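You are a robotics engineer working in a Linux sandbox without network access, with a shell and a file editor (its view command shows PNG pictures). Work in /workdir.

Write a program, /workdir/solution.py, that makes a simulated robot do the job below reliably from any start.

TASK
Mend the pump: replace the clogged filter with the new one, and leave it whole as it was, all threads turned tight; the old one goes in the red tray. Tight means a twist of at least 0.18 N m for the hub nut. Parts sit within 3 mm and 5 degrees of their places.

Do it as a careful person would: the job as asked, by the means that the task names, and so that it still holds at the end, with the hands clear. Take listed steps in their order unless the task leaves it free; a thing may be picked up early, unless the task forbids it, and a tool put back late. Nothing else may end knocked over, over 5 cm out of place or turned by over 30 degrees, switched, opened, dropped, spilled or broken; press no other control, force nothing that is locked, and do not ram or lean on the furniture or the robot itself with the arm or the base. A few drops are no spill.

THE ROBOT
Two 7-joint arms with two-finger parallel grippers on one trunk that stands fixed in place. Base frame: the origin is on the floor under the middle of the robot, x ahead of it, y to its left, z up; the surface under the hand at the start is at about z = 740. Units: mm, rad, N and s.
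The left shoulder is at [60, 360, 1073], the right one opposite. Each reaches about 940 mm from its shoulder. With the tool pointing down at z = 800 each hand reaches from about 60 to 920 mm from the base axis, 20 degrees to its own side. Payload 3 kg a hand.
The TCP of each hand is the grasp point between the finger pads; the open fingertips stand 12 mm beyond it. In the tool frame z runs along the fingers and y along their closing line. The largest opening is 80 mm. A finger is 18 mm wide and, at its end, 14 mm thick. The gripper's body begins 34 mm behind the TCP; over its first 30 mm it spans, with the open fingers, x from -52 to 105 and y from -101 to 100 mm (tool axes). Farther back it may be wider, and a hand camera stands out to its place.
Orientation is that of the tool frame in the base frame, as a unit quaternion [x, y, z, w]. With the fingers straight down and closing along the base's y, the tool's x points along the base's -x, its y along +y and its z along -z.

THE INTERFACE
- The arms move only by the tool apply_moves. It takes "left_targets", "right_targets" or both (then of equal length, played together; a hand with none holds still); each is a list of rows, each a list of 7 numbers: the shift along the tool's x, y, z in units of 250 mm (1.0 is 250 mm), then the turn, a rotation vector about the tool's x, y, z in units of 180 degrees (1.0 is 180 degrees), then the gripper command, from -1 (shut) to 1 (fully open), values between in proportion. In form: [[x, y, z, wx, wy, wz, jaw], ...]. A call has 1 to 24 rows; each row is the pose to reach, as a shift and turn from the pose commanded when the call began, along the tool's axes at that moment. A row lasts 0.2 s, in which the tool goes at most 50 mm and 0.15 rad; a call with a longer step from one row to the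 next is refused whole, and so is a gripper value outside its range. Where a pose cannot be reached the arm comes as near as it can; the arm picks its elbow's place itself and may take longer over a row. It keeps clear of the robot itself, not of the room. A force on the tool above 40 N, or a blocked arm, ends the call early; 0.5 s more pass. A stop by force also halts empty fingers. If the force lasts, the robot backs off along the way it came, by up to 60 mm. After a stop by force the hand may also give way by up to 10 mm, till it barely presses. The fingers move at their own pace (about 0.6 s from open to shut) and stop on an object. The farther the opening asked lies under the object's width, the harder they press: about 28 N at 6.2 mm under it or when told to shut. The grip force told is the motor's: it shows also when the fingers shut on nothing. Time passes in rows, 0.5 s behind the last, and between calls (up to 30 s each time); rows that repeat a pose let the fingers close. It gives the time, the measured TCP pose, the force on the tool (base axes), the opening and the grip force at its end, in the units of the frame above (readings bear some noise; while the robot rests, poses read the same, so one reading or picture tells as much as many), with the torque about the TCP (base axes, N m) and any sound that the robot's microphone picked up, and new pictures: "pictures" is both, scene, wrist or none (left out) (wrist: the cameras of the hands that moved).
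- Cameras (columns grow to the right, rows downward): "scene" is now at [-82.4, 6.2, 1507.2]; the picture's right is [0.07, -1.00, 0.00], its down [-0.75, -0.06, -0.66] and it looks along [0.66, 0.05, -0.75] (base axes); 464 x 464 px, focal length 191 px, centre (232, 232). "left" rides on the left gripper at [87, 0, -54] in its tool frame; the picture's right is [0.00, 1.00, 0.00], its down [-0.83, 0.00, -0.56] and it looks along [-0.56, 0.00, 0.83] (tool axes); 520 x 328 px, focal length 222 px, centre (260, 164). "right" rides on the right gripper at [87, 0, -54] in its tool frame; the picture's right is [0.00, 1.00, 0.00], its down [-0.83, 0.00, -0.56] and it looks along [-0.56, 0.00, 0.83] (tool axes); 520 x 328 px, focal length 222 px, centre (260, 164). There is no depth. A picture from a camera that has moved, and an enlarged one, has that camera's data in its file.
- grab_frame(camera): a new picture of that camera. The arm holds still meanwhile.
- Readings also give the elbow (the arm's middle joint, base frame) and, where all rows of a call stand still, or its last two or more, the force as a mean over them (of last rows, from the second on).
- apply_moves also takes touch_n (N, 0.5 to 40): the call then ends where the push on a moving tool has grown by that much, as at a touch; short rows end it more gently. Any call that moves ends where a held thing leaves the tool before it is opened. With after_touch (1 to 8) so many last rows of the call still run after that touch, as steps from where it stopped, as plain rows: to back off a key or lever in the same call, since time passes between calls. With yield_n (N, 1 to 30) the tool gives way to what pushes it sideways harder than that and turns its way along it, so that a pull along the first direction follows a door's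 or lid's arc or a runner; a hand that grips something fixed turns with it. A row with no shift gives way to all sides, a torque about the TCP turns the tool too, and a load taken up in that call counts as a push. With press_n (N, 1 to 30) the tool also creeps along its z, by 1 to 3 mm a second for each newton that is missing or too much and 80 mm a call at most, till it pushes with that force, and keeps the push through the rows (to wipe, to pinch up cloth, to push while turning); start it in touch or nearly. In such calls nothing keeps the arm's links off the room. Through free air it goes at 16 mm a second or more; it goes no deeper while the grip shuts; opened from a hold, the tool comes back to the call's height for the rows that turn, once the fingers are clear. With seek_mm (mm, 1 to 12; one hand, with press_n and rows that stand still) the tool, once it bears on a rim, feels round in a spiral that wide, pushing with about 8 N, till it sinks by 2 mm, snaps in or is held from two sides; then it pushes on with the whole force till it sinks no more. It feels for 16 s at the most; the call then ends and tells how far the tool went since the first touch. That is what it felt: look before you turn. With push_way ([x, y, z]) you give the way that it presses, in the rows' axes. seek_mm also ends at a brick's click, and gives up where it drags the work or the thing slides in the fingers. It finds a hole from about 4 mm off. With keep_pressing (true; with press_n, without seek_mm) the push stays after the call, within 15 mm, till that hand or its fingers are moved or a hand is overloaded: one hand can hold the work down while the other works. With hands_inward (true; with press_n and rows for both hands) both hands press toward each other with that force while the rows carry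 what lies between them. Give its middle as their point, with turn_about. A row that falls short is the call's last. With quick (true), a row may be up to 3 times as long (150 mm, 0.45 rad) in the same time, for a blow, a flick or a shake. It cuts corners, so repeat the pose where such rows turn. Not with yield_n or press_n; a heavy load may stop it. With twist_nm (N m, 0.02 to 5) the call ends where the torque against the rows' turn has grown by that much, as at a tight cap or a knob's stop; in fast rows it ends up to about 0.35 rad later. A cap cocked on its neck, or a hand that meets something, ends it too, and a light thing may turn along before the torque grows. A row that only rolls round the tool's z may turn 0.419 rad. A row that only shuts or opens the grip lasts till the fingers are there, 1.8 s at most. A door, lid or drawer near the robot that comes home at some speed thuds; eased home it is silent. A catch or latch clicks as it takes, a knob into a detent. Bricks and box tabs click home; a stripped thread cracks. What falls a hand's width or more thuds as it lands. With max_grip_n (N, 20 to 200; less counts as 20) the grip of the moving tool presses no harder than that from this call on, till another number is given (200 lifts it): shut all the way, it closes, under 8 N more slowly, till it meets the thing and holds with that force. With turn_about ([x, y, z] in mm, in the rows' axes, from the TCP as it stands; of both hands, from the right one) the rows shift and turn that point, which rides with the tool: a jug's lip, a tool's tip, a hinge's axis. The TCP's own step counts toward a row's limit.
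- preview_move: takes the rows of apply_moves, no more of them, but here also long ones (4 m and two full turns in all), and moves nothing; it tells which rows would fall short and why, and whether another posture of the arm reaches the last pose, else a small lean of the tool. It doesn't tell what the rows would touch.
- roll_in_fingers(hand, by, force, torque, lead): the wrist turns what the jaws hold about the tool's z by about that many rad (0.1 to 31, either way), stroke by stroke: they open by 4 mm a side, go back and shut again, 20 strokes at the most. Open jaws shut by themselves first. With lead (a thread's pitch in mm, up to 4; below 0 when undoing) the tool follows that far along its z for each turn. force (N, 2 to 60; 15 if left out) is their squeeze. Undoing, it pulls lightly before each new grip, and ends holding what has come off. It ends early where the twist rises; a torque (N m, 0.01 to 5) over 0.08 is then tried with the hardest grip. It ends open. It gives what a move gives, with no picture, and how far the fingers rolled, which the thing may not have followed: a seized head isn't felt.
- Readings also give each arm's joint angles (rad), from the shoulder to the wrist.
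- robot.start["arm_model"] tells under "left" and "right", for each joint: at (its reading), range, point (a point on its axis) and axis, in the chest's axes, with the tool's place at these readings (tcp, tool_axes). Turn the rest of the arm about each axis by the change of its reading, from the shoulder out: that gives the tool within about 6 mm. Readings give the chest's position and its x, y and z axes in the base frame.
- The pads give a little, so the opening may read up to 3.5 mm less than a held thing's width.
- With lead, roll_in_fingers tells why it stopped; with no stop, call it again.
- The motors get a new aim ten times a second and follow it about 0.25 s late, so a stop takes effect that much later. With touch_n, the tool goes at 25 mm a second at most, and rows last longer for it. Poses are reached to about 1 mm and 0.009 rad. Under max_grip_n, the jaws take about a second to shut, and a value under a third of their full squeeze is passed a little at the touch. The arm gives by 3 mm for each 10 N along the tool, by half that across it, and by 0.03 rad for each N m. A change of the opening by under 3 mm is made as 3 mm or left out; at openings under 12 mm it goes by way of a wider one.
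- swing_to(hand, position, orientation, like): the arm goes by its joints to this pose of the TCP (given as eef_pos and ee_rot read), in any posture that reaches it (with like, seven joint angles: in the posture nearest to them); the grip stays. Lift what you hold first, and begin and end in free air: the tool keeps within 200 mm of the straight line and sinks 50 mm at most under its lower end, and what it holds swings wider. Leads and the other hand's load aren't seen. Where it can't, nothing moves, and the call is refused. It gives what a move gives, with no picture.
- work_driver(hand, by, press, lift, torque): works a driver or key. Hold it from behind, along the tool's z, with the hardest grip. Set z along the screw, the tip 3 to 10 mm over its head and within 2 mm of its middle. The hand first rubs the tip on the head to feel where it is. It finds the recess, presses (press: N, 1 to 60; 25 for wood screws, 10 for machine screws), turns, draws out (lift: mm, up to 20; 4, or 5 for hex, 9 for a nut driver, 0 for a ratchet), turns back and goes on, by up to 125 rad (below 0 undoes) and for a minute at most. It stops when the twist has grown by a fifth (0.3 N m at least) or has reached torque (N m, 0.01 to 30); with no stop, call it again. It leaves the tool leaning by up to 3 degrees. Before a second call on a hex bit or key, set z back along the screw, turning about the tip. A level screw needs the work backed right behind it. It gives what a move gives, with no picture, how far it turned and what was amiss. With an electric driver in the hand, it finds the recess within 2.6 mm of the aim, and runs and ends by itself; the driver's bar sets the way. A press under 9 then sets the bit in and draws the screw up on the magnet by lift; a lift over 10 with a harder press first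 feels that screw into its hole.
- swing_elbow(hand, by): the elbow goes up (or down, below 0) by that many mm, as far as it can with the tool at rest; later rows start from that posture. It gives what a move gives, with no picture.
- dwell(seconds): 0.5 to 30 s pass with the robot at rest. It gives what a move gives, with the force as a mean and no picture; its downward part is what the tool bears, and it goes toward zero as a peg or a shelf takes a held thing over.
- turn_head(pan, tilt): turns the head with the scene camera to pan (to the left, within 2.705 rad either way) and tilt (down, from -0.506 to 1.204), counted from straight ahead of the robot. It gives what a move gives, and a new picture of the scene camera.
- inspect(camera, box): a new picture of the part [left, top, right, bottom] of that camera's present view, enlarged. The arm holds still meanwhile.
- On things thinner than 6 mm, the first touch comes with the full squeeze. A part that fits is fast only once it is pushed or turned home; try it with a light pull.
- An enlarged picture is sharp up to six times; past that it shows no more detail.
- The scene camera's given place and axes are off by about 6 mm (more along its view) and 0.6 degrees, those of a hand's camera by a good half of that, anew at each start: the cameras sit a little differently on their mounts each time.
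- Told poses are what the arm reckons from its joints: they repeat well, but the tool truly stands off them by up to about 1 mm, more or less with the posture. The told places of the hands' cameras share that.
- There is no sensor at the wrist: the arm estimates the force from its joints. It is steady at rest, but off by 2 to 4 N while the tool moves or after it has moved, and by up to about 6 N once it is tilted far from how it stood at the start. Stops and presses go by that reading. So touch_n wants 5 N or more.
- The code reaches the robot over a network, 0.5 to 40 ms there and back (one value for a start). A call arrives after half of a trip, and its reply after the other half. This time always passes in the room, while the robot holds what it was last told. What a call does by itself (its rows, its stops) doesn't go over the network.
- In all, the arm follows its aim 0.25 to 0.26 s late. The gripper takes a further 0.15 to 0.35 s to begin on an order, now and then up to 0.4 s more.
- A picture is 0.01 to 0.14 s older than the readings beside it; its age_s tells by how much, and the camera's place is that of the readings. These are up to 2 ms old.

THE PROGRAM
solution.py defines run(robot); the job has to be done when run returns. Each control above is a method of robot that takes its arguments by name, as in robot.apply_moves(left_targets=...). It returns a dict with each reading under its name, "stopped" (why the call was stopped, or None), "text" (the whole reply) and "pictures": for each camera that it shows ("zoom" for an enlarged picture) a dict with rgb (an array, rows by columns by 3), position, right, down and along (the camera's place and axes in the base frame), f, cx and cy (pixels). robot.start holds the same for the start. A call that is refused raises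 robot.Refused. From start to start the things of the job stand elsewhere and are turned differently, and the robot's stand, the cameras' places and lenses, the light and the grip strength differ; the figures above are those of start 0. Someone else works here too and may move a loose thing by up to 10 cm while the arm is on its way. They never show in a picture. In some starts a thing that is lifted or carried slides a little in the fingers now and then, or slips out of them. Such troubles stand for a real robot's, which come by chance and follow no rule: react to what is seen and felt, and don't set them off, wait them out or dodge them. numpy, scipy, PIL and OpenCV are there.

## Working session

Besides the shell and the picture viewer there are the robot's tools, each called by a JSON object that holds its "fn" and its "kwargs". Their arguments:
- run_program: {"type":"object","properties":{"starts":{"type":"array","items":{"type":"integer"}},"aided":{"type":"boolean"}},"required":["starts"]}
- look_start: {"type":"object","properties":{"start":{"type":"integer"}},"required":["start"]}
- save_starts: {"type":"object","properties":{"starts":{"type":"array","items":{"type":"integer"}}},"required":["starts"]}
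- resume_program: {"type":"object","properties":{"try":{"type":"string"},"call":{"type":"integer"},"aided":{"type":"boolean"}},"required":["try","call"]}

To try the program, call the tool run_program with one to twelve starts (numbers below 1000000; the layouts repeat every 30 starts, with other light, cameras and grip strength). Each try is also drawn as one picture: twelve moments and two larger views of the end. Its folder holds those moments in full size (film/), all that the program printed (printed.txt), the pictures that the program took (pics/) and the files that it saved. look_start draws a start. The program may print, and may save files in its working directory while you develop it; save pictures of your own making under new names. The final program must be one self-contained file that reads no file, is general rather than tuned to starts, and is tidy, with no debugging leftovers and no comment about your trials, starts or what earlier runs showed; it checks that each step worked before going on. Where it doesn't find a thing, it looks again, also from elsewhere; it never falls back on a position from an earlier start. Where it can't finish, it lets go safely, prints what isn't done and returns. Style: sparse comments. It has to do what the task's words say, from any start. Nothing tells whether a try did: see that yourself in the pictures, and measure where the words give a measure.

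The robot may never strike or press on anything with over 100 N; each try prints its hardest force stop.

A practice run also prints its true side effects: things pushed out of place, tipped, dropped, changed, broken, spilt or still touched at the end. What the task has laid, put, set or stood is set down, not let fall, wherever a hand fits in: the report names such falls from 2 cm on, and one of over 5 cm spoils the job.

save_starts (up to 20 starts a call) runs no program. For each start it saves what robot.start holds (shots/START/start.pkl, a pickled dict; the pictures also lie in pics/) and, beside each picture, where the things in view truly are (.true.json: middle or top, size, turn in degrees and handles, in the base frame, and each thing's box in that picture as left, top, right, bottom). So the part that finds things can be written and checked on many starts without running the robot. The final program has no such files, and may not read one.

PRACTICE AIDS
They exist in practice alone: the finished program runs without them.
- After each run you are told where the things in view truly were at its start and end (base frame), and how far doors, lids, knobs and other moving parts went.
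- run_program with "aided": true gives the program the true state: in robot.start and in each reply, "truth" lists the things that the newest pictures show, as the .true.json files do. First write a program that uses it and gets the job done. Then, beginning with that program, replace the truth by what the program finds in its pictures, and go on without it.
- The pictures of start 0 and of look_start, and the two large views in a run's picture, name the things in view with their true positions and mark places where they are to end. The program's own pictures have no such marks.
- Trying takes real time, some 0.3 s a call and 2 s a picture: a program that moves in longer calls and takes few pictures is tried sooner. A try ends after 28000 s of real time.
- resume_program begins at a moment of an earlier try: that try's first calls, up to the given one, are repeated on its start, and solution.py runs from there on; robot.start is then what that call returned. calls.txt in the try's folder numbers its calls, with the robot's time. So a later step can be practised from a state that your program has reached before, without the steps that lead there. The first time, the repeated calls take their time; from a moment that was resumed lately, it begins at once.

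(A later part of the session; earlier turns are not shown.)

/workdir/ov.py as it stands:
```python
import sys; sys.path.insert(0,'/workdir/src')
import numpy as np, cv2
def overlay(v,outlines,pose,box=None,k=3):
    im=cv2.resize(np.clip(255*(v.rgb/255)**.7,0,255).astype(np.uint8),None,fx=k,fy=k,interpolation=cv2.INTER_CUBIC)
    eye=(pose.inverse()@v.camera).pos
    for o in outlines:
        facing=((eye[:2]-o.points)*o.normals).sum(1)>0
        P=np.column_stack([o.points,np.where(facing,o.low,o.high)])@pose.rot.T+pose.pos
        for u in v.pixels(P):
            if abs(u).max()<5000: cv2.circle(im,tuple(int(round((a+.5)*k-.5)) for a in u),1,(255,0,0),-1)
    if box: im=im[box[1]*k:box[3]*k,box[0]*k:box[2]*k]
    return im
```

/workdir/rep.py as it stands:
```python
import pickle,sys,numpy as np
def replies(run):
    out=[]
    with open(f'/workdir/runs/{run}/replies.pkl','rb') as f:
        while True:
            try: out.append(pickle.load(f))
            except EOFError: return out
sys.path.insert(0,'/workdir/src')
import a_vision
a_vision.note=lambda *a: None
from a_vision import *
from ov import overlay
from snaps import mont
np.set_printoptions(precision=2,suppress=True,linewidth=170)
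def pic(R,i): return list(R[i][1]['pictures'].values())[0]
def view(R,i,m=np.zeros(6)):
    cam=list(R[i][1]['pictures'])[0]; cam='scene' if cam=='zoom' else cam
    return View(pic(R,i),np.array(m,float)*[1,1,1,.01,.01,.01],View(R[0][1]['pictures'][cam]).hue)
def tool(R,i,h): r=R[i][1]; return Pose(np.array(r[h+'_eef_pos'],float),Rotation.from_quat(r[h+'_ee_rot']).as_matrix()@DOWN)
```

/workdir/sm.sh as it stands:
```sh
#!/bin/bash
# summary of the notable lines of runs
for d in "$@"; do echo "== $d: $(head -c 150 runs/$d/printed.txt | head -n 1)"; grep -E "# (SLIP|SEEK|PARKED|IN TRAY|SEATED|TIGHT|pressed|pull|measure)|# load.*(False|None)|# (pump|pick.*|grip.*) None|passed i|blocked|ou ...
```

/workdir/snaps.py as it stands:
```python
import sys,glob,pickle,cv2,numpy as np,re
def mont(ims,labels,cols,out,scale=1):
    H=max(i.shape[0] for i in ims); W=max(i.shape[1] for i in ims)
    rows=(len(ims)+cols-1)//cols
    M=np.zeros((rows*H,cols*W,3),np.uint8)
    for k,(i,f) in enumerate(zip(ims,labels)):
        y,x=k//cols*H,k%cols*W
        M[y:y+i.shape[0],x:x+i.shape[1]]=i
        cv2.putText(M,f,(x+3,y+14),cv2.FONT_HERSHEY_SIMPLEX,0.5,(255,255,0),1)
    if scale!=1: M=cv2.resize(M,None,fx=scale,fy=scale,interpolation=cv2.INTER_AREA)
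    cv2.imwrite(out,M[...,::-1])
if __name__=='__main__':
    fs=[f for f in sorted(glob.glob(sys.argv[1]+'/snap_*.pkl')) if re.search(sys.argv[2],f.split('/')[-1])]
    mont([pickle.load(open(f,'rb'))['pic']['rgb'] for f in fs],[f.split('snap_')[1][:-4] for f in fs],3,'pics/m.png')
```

```bash
cd /workdir; ./sm.sh 018_start{1,5,7,9,10,12} | grep -v "measure\|pull 6\|IN TRAY"; sed 's/ stops so far.*//' runs/018_start11/log.txt | tail -n 42 | head -n 26 | cut -c1-200; echo; sed 's/ stops so far.*//' runs/018_start13/log.txt | tail -n 48 | head -n 44| cut -c1-220
```

```text
== 018_start1: The pump is mended.
 # pull 7 2.3999999999999773 [-1.7, -0.7, -1.7]
 # load (([ -0.39, -0.48, -16.24]), ([-0.18, 0.11, -2.26]), False)
 # pressed [-0.39 -0.45 0.38]
 # SEATED new filter (([ 0.12, -0.11, 0.46]), ([ 0.29, -0.13]))
 # pick spray arm [ 319.45 -117.71 740.15] None
 # SEATED spray arm (([ 0.12, -0.01, 0.97]), ([ 0.53, -0.3 ]))
 # TIGHT [0.28 0.35 0.3 0.41] 0.31
 # SEATED hub nut (([ 0.02, -0.1 , -0.2 ]), ([ 0.18, -0.24]))
== 018_start5: The pump is mended.
 # pull 7 2.5 [1.2, -0.1, -0.7]
 # pressed [ 0.07 -0.16 0.43]
 # SEATED new filter (([ 0.11, -0.13, 0.14]), ([0.44, 0.86]))
 # SEATED spray arm (([ 0.01, -0. , 0.82]), ([0.05, 0.25]))
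 # load (([ 1.09, 0.13, -15.12]), ([ 0.45, -0.29, 0.11]), False)
 # TIGHT [0.2 0.29 0.35 0.47] 0.43
 # SEATED hub nut (([ 0.01, -0.06, -0.23]), ([0.09, 0.16]))
== 018_start7: The pump is mended.
 # pull 7 2.2999999999999545 [-0.3, 0.3, -0.5]
 # pressed [-0.49 0.14 0.87]
 # SEATED new filter (([ 0.17, -0.04, -0. ]), ([0.2 , 0.47]))
 # SEATED spray arm (([ 0.11, -0.02, 0.59]), ([0.51, 0.03]))
 # load (([ 1. , -0.12, -15.34]), ([ 0.14, -0.27, 0.11]), False)
 # TIGHT [0.32 0.35 0.49 0.59] 0.64
 # SEATED hub nut (([-0.01, -0.04, -0.07]), ([0.07, 0.06]))
== 018_start9: The pump is mended.
 # pull 7 2.5 [0.1, -0.6, -0.3]
 # pressed [ 1.08 -0.32 0.16]
 # SEATED new filter (([ 0.08, -0.15, 0.31]), ([ 0.31, -0.14]))
 # load (([ 0.92, 0.46, -17.33]), ([-0.2 , 0.39, 0.65]), False)
 # SEATED spray arm (([ 0.04, -0.03, -0.26]), ([ 0.17, -0.13]))
 # TIGHT [0.27 0.38 0.33 0.47] 0.28
 # SEATED hub nut (([-0.08, 0.1 , 0.27]), ([0.23, 0.28]))
== 018_start10: The pump is mended.
 # pull 7 2.3999999999999773 [0.8, 2.3, -0.5]
 # pressed [-0.24 0.05 0.47]
 # SEATED new filter (([ 0.21, -0.08, 0.26]), ([0.3 , 1.44]))
 # load (([ 1.04, 0.07, -15.06]), ([-0.05, -0.15, -0.04]), False)
 # SEATED spray arm (([-0. , 0.01, 0.53]), ([0.05, 0.23]))
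 # TIGHT [0.25 0.31 0.46 0.5 ] 0.47
 # SEATED hub nut (([-0.04, -0.06, -0.44]), ([0.27, 0.2 ]))
== 018_start12: The pump is mended.
 # pull 7 2.3999999999999773 [1.3, -3.0, -0.1]
 # load (([ -1.3 , -0.4 , -16.76]), ([0.18, 0.65, 0.51]), False)
 # pressed [ 0.78 -0.65 -0.53]
 # SEATED new filter (([ 0.04, -0.13, 0.32]), ([0.34, 4.9 ]))
 # load (([ 1.28, -0.58, -18.02]), ([ 0.22, -0.09, 0.03]), False)
 # SEATED spray arm (([ 0.06, -0.05, -0.66]), ([ 0.32, -0.22]))
 # TIGHT [0.33 0.43 0.39 0.44] 0.53
 # SEATED hub nut (([ 0. , -0.01, 0.26]), ([0.04, 0.22]))
  TRUE N[624,-34,863] y60 t0 f854 O[624,-33,810] y-69 t0 f794
55 95.1 remove_nut>unscrew r 3  [624.1, -34.1, 867.1] q3,7 0.761 -2.889 F [0.8, -2.6, -7.1] Tz 0.15 g 30.4 
  # pull 6 0.0 [0.8, -2.6, -7.1]
56 97.1 unscrew>grip_nut>open r 1  [624.1, -34.1, 867.2] q3,7 0.761 -2.889 F [0.7, 0.0, 0.1] Tz 0.12 g 46.4 
  TRUE O[624,-33,809] y-69 t0 f794
57 100.2 unscrew>grip_nut>roll r 13  [624.5, -33.7, 870.7] q3,7 -0.094 1.491 F [-0.5, 0.1, -0.2] Tz 0.18 g 46.4 
58 101.0 remove_nut>unscrew>grip_nut r 1  [624.4, -33.8, 867.9] q3,7 -0.093 1.485 F [-1.1, 0.6, -0.1] Tz 0.06 g 46.4 
59 102.1 unscrew>grip_nut>shut r 1  [624.1, -33.9, 867.9] q3,7 -0.093 1.484 F [-1.9, 0.1, -0.1] Tz 0.12 g 30.8 
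60 105.0 remove_nut>unscrew>roll r 12  [624.0, -33.7, 868.9] q3,7 0.759 -2.897 F [1.5, 0.7, 0.1] Tz 0.08 g 30.0 
  TRUE N[624,-33,864] y-28 t0 f855
61 106.2 remove_nut>unscrew r 3  [624.0, -33.9, 871.2] q3,7 0.761 -2.896 F [0.8, 0.5, -0.3] Tz 0.08 g 30.0 
  TRUE N[624,-33,867] y-28 t0 f857
  # pull 7 2.300000000000068 [0.8, 0.5, -0.3]
62 107.5 remove_nut>unscrew r 4 {'touch_n': 7} [624.0, -33.8, 874.7] q3,7 0.764 -2.897 F [0.2, -1.6, -0.9] Tz 0.05 g 30.0 
  TRUE N[624,-33,870] y-28 t0 f861
63 inspect scene remove_nut>free_place>overview
64 109.0 remove_nut>lift>go r 4  [624.2, -33.3, 888.2] q3,7 0.78 -2.906 F [1.9, 0.1, -2.0] Tz 0.13 g 30.0 
  TRUE N[624,-32,884] y-28 t0 f874
65 113.7 carry>travel>go r 21  [381.2, -184.4, 890.2] q3,7 0.682 -0.649 F [0.3, 0.0, 0.2] Tz 0.17 g 30.0 
  TRUE N[381,-184,886] y169 t0 f876
67 114.5 give_up>open l 1  [479.7, 400.1, 1039.9] q3,7 -0.124 -0.054 F [0.3, -1.6, 0.4] Tz 0.13 g 80.0 
  TRUE N[381,-184,886] y168 t0 f876
68 115.4 rest>travel>go l 2  [479.7, 400.1, 1039.9] q3,7 -0.124 -0.054 F [0.1, -1.6, 0.4] Tz 0.13 g 80.0 
69 116.7 give_up>lift>go r 4  [381.1, -184.7, 910.3] q3,7 0.698 -0.688 F [-0.3, 0.5, -2.5] Tz 0.1 g 30.0 
  TRUE N[381,-184,906] y168 t0 f896
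70 inspect scene give_up>free_place>overview

136 grab_frame left fit_filter>calibrate>look
  # measure 5 [571.7   79.44 800.88] [ 2.37 -2.39  2.47  0.21  0.38  0.33] [1.   0.99]
137 inspect scene aims>hints>overview
138 209.2 vantages>travel>go l 21  [494.5, 382.8, 954.4] q3,7 0.161 -0.237 F [-0.9, -2.2, 0.6] Tz -0.2 g 80.1 
139 210.3 vantages>travel>go l 3  [484.8, 411.4, 960.8] q3,7 0.145 -0.03 F [-0.9, -0.8, -0.6] Tz -0.26 g 80.1 
140 grab_frame left find>vantages>look
141 211.7 pick>travel>go l 4  [515.1, 401.1, 887.8] q3,7 0.147 -0.283 F [-1.2, -1.8, 1.0] Tz -0.03 g 62.9 
142 213.3 pick>travel>go l 5  [515.8, 400.6, 829.5] q3,7 0.131 -0.246 F [0.2, -2.0, 1.5] Tz -0.13 g 62.9 
143 grab_frame left mount>pick>look
  # pick new filter [515.62 400.57 748.48] (array([514.81, 400.19, 747.71]), array([0.28, 0.5 ]))
144 214.7 grip>travel>go l 4  [514.2, 400.3, 797.2] q3,7 0.093 -0.199 F [-0.5, -1.5, -1.5] Tz -0.06 g 62.9 
145 216.6 pick>grip>feel l 7 {'touch_n': 7.0} [515.3, 399.6, 775.4] q3,7 0.075 -0.19 F [-0.5, 0.7, 1.5] Tz 0.07 g 62.9 
146 218.3 pick>grip>shut l 1  [515.4, 399.6, 775.4] q3,7 0.075 -0.192 F [-0.2, 0.0, 1.8] Tz 0.09 g 41.6 
  TRUE F[515,400,764] y120 t0 f748
147 grab_frame left pick>grip>look
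  # grip new filter [ -0.53   0.   -27.69] (array([ -0.53,   0.  , -27.69]), array([-0.07, -0.05, 12.9 ]))
148 219.7 mount>lift>go l 4  [515.0, 400.4, 795.9] q3,7 0.094 -0.208 F [-0.5, -3.2, -1.9] Tz -0.1 g 41.4 
  TRUE F[515,401,784] y120 t0 f769
149 221.0 carry>travel>go l 4  [515.4, 400.2, 904.8] q3,7 0.145 -0.288 F [0.3, -0.2, -0.7] Tz -0.2 g 41.4 
  TRUE F[516,400,893] y120 t0 f877
150 223.5 carry>travel>go l 9  [572.3, 79.3, 904.2] q3,7 0.347 0.279 F [-1.4, -1.0, -1.3] Tz -0.11 g 41.4 
  TRUE F[572,79,892] y114 t1 f876
151 grab_frame left push_filter_on>thread_on>look
  # load (array([ -0.53,   0.  , -27.69]), array([-0.07, -0.05, 12.9 ]), True)
  # pump [572.14  79.63 800.88]
152 224.5 carry>travel>go l 2  [573.0, 79.4, 896.0] q3,7 0.339 0.286 F [-1.5, -2.3, -1.4] Tz -0.03 g 41.4 
  TRUE F[573,79,884] y113 t0 f868
153 227.7 thread_on>lower>feel l 13 {'touch_n': 7.0} [572.1, 79.0, 851.8] q3,7 0.305 0.326 F [0.8, -2.8, -3.5] Tz -0.19 g 41.6 stopped in row 13 (left hand): the force on the tool changed
  TRUE F[572,79,840] y114 t0 f824
154 228.8 thread_on>lower>feel l 2 {'touch_n': 7.0} [572.1, 79.0, 851.8] q3,7 0.305 0.325 F [0.3, -1.9, -0.5] Tz -0.19 g 41.4 stopped in row 2 (left hand): the force on the tool changed 
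  # threaded [571.57  79.29 824.11]
155 230.7 mount>push_filter_on>feel l 7 {'touch_n': 30} [572.1, 78.6, 834.8] q3,7 0.291 0.337 F [-2.6, -1.3, 8.1] Tz -0.02 g 41.4 
  TRUE F[572,79,823] y113 t0 f807
156 232.7 mount>push_filter_on>open l 1  [572.1, 78.6, 834.8] q3,7 0.291 0.337 F [1.6, -2.5, 0.1] Tz -0.01 g 53.5 
157 233.6 mount>push_filter_on>go l 2  [572.6, 80.0, 858.3] q3,7 0.312 0.309 F [0.7, -1.6, -0.7] Tz -0.27 g 53.5 
158 234.6 mount>push_filter_on>open l 1  [572.6, 80.0, 858.3] q3,7 0.312 0.309 F [0.6, -1.6, -0.6] Tz -0.27 g 31.5 
159 236.5 mount>push_filter_on>feel l 7 {'touch_n': 18} [572.3, 79.6, 838.8] q3,7 0.297 0.325 F [-2.3, 0.4, 9.1] Tz -0.07 g 31.5 
  TRUE F[572,79,811] y114 t1 f794
160 238.7 fit_filter>mount>push_filter_on l 8 {'press_n': 28} [572.5, 79.6, 837.2] q3,7 0.291 0.33 F [-9.6, 4.6, 28.6] Tz 0.0 g 31.5 
  TRUE F[572,79,809] y113 t0 f794
  # pressed [ 0.36 -0.03  0.32]
161 239.5 mount>push_filter_on>go l 2  [572.2, 79.6, 837.7] q3,7 0.295 0.323 F [-0.4, -2.1, 0.5] Tz -0.19 g 31.5 stopped in row 2 (left hand): the force on the tool passed i
  TRUE F[572,79,810] y113 t0 f794
162 240.9 give_up>open l 1  [572.4, 79.5, 837.7] q3,7 0.295 0.323 F [-0.7, -0.8, 0.8] Tz -0.17 g 47.3 
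```

```bash
cd /workdir; python3 - <<'E'
from rep import *
R=replies('018_start13')
for i in (160,161):
    r=R[i][1]; print(r['stopped']); print({k:v for k,v in r.items() if not k.startswith(('right','chest','head','text','truth','pictures'))})
E
tail -n 9 runs/018_start13/log.txt | cut -c1-170;  grep -B2 -A1 "TRUE.*P\[" runs/018_start13/log.txt | cut -c1-170 | head -60; grep -n "161\|160" runs/018_start13/calls.txt | cut -c1-600
```

```text
None
{'stopped': None, 'time_s': 238.7, 'left_eef_pos': [572.5, 79.6, 837.2], 'left_ee_rot': [0.167, 0.986, 0.0, 0.003], 'left_contact_force': [-9.6, 4.6, 28.6], 'left_mean force': [-8.8, 3.96, 25.8], 'left_wrist_torque': [0.25, -0.02, 0.0], 'left_finger_gap': 31.5, 'left_grip_force': 0.0, 'left_joint angles': [0.204, 0.485, 0.291, 2.087, -0.243, 0.593, 0.33], 'left_elbow': [268.2, 292.7, 1316.0], "left joints allow a turn about the tool's z of": [4.538, -2.618]}
stopped in row 2 (left hand): the force on the tool passed its limit at 64 N (the readings are from after the stop); the commanded pose is now the measured one
{'stopped': 'stopped in row 2 (left hand): the force on the tool passed its limit at 64 N (the readings are from after the stop); the commanded pose is now the measured one', 'time_s': 239.5, 'left_eef_pos': [572.2, 79.6, 837.7], 'left_ee_rot': [0.168, 0.986, -0.001, -0.001], 'left_contact_force': [-0.4, -2.1, 0.5], 'left_wrist_torque': [0.3, -0.02, -0.19], 'left_finger_gap': 31.5, 'left_grip_force': 0.1, 'left_joint angles': [0.201, 0.485, 0.295, 2.087, -0.236, 0.602, 0.323], 'left_elbow': [268.2, 292.7, 1316.0], "left joints allow a turn about the tool's z of": [4.538, -2.618], 'stops so far': '1, the hardest at 64 N', 'stopped in row 2 (left hand)': 'the force on the tool passed its limit at 64 N (the readings are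 from after the stop); the commanded pose is now the measured one'}
  TRUE F[572,79,809] y113 t0 f794
  # pressed [ 0.36 -0.03  0.32]
161 239.5 mount>push_filter_on>go l 2  [572.2, 79.6, 837.7] q3,7 0.295 0.323 F [-0.4, -2.1, 0.5] Tz -0.19 g 31.5 stopped in row 2 (left hand): the force on the tool passe
  TRUE F[572,79,810] y113 t0 f794
162 240.9 give_up>open l 1  [572.4, 79.5, 837.7] q3,7 0.295 0.323 F [-0.7, -0.8, 0.8] Tz -0.17 g 47.3 
163 242.0 rest>travel>go l 3  [572.3, 80.0, 888.8] q3,7 0.328 0.286 F [0.3, -2.4, -1.5] Tz -0.33 g 80.1 
164 244.6 rest>travel>go l 10  [479.0, 399.0, 1041.1] q3,7 0.059 -0.11 F [0.2, -2.7, -0.1] Tz 0.03 g 80.1 
165 245.3 give_up>open r 1  [479.7, -400.1, 1040.4] q3,7 -0.325 0.012 F [-1.5, -0.6, -3.2] Tz 0.03 g 79.9 
166 246.2 rest>travel>go r 2  [479.7, -400.1, 1040.4] q3,7 -0.325 0.012 F [-1.5, -0.6, -3.2] Tz 0.03 g 79.9 
  TRUE P[558,60,801] y-126 t0 f740 F[515,400,763] y120 t0 f748 A[569,76,838] y-126 t0 f828 N[569,76,857] y-126 t0 f847 O[569,76,809] y-126 t0 f794 B[562,404,744] y-73 t0 
1 1.8 rest>travel>go l 5  [479.7, 399.9, 1039.6] q3,7 -0.084 -0.068 F [1.7, -2.7, 1.4] Tz -0.22 g 80.1 
--
  # SLIP clogged filter [569.6  76.5 859.5]
103 162.5 vantages>travel>go r 2  [569.5, 76.4, 889.3] q3,7 0.007 -0.304 F [-1.1, 1.1, -0.9] Tz 0.11 g 80.1 
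  TRUE P[560,64,801] y-127 t0 f740 O[572,79,820] y-127 t1 f803
104 163.8 vantages>travel>go r 4  [569.3, 76.4, 899.2] q3,7 -0.045 -0.019 F [-2.3, 2.1, -1.7] Tz 0.15 g 80.1 
102:102 161.0 s apply_moves
160:160 238.7 s apply_moves
161:161 239.5 s apply_moves
```

```bash
cd /workdir; sed 's/ stops so far.*//' runs/018_start13/log.txt | grep -B7 -A34 "# SLIP" | cut -c1-200; python3 - <<'E'
from rep import *
R=replies('018_start13'); print(R[102][1]['stopped']); print([ (k,v) for k,v in R[102][1].items() if 'sound' in k or 'heard' in k])
E
for r in 018_start{1,5,7,9,10,12}; do grep -A2 "# pressed" runs/$r/log.txt | grep "go l" | cut -c1-140;  grep -B2 "# pressed" runs/$r/log.txt | grep press_n | cut -c1-170; done
```

```text
99 156.2 grip>travel>go r 5  [569.3, 76.8, 842.4] q3,7 -0.005 -0.297 F [-1.5, 0.4, -1.4] Tz 0.12 g 62.7 
100 157.8 pick_off_pump>grip>feel r 5 {'touch_n': 7.0} [569.4, 76.1, 829.8] q3,7 0.0 -0.304 F [-1.9, 0.8, -2.6] Tz 0.16 g 62.7 
101 159.6 pick_off_pump>grip>shut r 1  [569.3, 76.2, 829.9] q3,7 0.002 -0.304 F [-2.1, 0.6, -2.1] Tz 0.16 g 41.1 
  TRUE O[569,76,810] y-126 t0 f794
  # grip clogged filter [  0.43   0.   -35.75] (array([  0.43,   0.  , -35.75]), array([ -0.22,   0.08, -17.18]))
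102 161.0 remove_filter>lift>go r 15  [569.6, 76.5, 859.5] q3,7 0.003 -0.304 F [-1.2, -0.3, -2.1] Tz 0.18 g 31.0 stopped in row 6 (right hand): the held thing left the tool;
  TRUE O[569,76,821] y-127 t0 f805
  # SLIP clogged filter [569.6  76.5 859.5]
103 162.5 vantages>travel>go r 2  [569.5, 76.4, 889.3] q3,7 0.007 -0.304 F [-1.1, 1.1, -0.9] Tz 0.11 g 80.1 
  TRUE P[560,64,801] y-127 t0 f740 O[572,79,820] y-127 t1 f803
104 163.8 vantages>travel>go r 4  [569.3, 76.4, 899.2] q3,7 -0.045 -0.019 F [-2.3, 2.1, -1.7] Tz 0.15 g 80.1 
105 grab_frame right find>vantages>look
  # spindle clogged filter [569.37  76.72 759.15] [0.28]
  # spindle clogged filter [569.41  76.77 805.45] [0.59]
106 165.4 pick>travel>go r 4  [569.9, 77.5, 887.4] q3,7 0.012 -0.293 F [-0.4, 0.6, -2.3] Tz 0.14 g 62.9 
107 grab_frame right remove_filter>pick>look
  # spindle clogged filter [569.45  76.75 811.11] [0.45]
  # pick clogged filter [569.41  76.77 805.45] (array([569.45,  76.75, 811.11]), array([ 0.71, -0.  ]))
108 166.6 grip>travel>go r 3  [570.0, 76.8, 859.6] q3,7 0.016 -0.297 F [-0.4, 1.2, -2.1] Tz 0.23 g 62.9 
109 168.5 pick>grip>feel r 7 {'touch_n': 7.0} [569.6, 76.6, 839.5] q3,7 0.014 -0.29 F [-1.5, 1.6, -1.0] Tz 0.15 g 62.9 
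110 170.2 pick>grip>shut r 1  [569.7, 76.6, 839.6] q3,7 0.01 -0.284 F [-1.5, 1.3, -0.6] Tz 0.16 g 41.1 
  # grip clogged filter [  0.3    0.   -28.39] (array([  0.3 ,   0.  , -28.39]), array([  0.1 ,   0.25, -57.74]))
111 173.1 remove_filter>lift>go r 12  [570.1, 77.0, 901.7] q3,7 0.017 -0.284 F [1.2, 0.0, -3.0] Tz 0.14 g 41.1 
  TRUE O[572,80,882] y-127 t1 f865
112 175.6 vantages>travel>go r 9  [569.5, -271.3, 904.6] q3,7 -0.23 -0.052 F [0.8, 1.4, -2.9] Tz 0.12 g 38.9 
  TRUE O[575,-270,885] y173 t1 f867
113 grab_frame right find_tray>vantages>look
114 177.2 carry>travel>go r 4  [570.5, -272.1, 905.2] q3,7 -0.199 -0.34 F [0.6, 0.2, -2.7] Tz 0.07 g 38.9 
  TRUE O[576,-269,885] y-170 t1 f868
115 179.4 carry>travel>go r 8  [570.8, -272.4, 802.3] q3,7 -0.188 -0.426 F [-2.8, 0.2, -3.8] Tz 0.15 g 38.9 
  TRUE O[576,-270,782] y-170 t1 f765
116 grab_frame right discard>set_down>look
  # load (array([  5.54,   1.15, -35.46]), array([ -0.59,   0.39, -57.74]), False)
117 180.7 carry>travel>go r 2  [566.4, -275.7, 810.0] q3,7 -0.187 -0.431 F [-1.3, 0.7, -3.8] Tz 0.21 g 38.9 
  TRUE O[572,-273,790] y-171 t1 f773
118 183.3 set_down>lower>feel r 10 {'touch_n': 7.0} [567.0, -275.2, 779.4] q3,7 -0.155 -0.452 F [-2.3, -0.3, -1.6] Tz 0.21 g 38.7 stopped in row 10 (right hand): the force on the tool change
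  TRUE O[572,-272,760] y-171 t0 f744
119 184.2 set_down>lower>feel r 2 {'touch_n': 7.0} [566.8, -275.3, 779.3] q3,7 -0.155 -0.452 F [-3.0, -1.0, 3.0] Tz 0.14 g 38.7 
120 185.6 set_down>let_go>open r 1  [566.7, -275.2, 779.3] q3,7 -0.155 -0.45 F [-2.7, -0.3, -1.7] Tz 0.19 g 56.8 
  TRUE O[572,-272,759] y-171 t0 f744
121 186.6 set_down>let_go>go r 2  [565.7, -276.2, 822.3] q3,7 -0.194 -0.415 F [0.9, 0.9, -0.7] Tz 0.07 g 56.8 
122 grab_frame right remove_filter>in_tray>look
stopped in row 6 (right hand): the held thing left the tool; the commanded pose is now the measured one
[]
150 219.0 mount>push_filter_on>go l 2  [523.9, -50.9, 854.8] q3,7 0.328 0.117 F [0.2, 0.9, -0.8] Tz 0.07 g 31.3 
151 220.4 look_at_pump>travel>go l 2  [523.8, -50.4, 896.7] q3,7 0.342 0.14 F [0.3, 0.9, 0.3] Tz 0.04 g 79.9 
149 218.1 fit_filter>mount>push_filter_on l 8 {'press_n': 28} [523.7, -51.2, 837.5] q3,7 0.314 0.133 F [-9.3, 10.9, 28.4] Tz 0.2 g 31.3 
152 223.2 mount>push_filter_on>go l 2  [525.0, -94.5, 854.1] q3,7 0.264 0.33 F [1.5, -0.3, 0.2] Tz -0.02 g 30.7 
151 222.3 fit_filter>mount>push_filter_on l 8 {'press_n': 28} [525.9, -95.3, 837.4] q3,7 0.257 0.333 F [-7.9, 10.4, 27.5] Tz 0.07 g 30.2 
160 230.6 mount>push_filter_on>go l 2  [573.0, 23.8, 854.8] q3,7 0.12 0.255 F [-0.3, -0.5, -1.5] Tz 0.18 g 30.9 
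159 229.6 fit_filter>mount>push_filter_on l 8 {'press_n': 28} [572.3, 23.1, 837.0] q3,7 0.115 0.26 F [-13.3, 7.2, 27.1] Tz 0.02 g 30.9 
148 226.0 mount>push_filter_on>go l 2  [582.6, 20.7, 853.7] q3,7 0.264 -0.07 F [-0.7, -0.2, -0.2] Tz 0.13 g 31.4 
147 225.1 fit_filter>mount>push_filter_on l 8 {'press_n': 28} [583.5, 20.7, 837.0] q3,7 0.257 -0.068 F [-9.4, 7.4, 28.1] Tz -0.02 g 31.4 
161 235.4 mount>push_filter_on>go l 2  [475.7, -36.2, 855.4] q3,7 0.41 0.216 F [2.2, 0.1, 0.2] Tz -0.11 g 30.6 
160 234.5 fit_filter>mount>push_filter_on l 8 {'press_n': 28} [475.2, -37.1, 837.1] q3,7 0.387 0.241 F [-7.8, 9.0, 28.5] Tz 0.14 g 30.6 
152 226.7 mount>push_filter_on>go l 2  [537.3, 12.5, 852.9] q3,7 0.394 -0.333 F [-0.1, -0.5, -0.1] Tz -0.05 g 31.0 
151 225.8 fit_filter>mount>push_filter_on l 8 {'press_n': 28} [538.5, 12.0, 837.0] q3,7 0.382 -0.328 F [-6.7, 5.5, 27.4] Tz -0.04 g 31.3 
```

```bash
cd /workdir; for r in 018_start{1,5,9,10,12}; do echo $r; grep -B3 "# load.*False" runs/$r/log.txt | grep -v grab_frame | sed 's/array//g; s/  */ /g; s/q3,7.*//' | cut -c1-150; grep -h "# measure" runs/$r/log.txt | head -1; done; grep -A12 "# pick spray.*None" runs/018_start1/log.txt | sed 's/array//g; s/  */ /g; s/q3,7.*//' | cut -c1-150
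```

```text
018_start1
82 132.6 carry>travel>go r 9 [320.0, -116.8, 784.4] 
 TRUE A[320,-118,778] y-77 t0 f768
 # load (([ -0.39, -0.48, -16.24]), ([-0.18, 0.11, -2.26]), False)
  # measure 5 [523.43 -50.25 801.57] [ 0.37 -0.88  1.31  0.43 -0.62  0.22] [0.77 0.74]
018_start5
187 271.1 carry>travel>go r 6 [524.8, -94.9, 889.6] 
 TRUE N[525,-94,884] y160 t0 f875
 # load (([ 1.09, 0.13, -15.12]), ([ 0.45, -0.29, 0.11]), False)
  # measure 5 [526.07 -95.94 801.2 ] [ 1.72 -0.75 -5.03 -0.51  0.13 -0.66] [0.75 0.73]
018_start9
165 253.0 carry>travel>go r 8 [581.8, 19.2, 891.6] 
 TRUE A[582,20,884] y-129 t0 f874
 # load (([ 0.92, 0.46, -17.33]), ([-0.2 , 0.39, 0.65]), False)
  # measure 5 [582.13  19.83 801.3 ] [ 0.78 -1.35  2.55 -0.12 -0.56  0.86] [0.8  0.77]
018_start10
174 253.9 carry>travel>go r 6 [476.6, -37.9, 890.3] 
 TRUE A[476,-37,886] y-53 t0 f876
 # load (([ 1.04, 0.07, -15.06]), ([-0.05, -0.15, -0.04]), False)
  # measure 5 [476.73 -37.63 800.9 ] [-1.73  1.33  9.06 -0.01 -0.05 -0.16] [0.73 0.72]
018_start12
83 136.1 carry>travel>go r 9 [303.2, -2.6, 783.3] 
 TRUE A[303,-4,776] y-89 t0 f766
 # load (([ -1.3 , -0.4 , -16.76]), ([0.18, 0.65, 0.51]), False)
--
166 247.6 carry>travel>go r 8 [539.0, 12.3, 890.5] 
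 TRUE A[539,12,882] y-138 t0 f872
 # load (([ 1.28, -0.58, -18.02]), ([ 0.22, -0.09, 0.03]), False)
  # measure 5 [538.3   12.77 802.04] [-1.99 -2.11 -0.2  -0.15  0.13  0.08] [0.79 0.77]
 # pick spray arm [ 319.45 -117.71 740.15] None
160 237.0 vantages>travel>go r 3 [319.0, -116.9, 888.8] 
161 239.3 vantages>travel>go r 9 [320.0, -117.3, 899.9] 
162 grab_frame right find>vantages>look
163 240.7 vantages>travel>go r 4 [278.2, -155.9, 999.8] 
164 grab_frame right find>vantages>look
165 243.1 pick>travel>go r 9 [328.0, -217.3, 889.4] 
166 245.0 pick>travel>go r 7 [328.0, -216.9, 806.5] 
167 grab_frame right mount>pick>look
 # pick spray arm [ 327.61 -217.38 738.01] (([ 326.64, -217.32, 740.51]), ([ 0.63, 103.89]))
168 246.2 grip>travel>go r 3 [327.2, -217.3, 777.9] 
169 248.1 pick>grip>feel r 7 {'touch_n': 7.0} [326.2, -217.0, 754.1] 
170 249.7 pick>grip>shut r 1 [326.7, -216.8, 754.1] 
```

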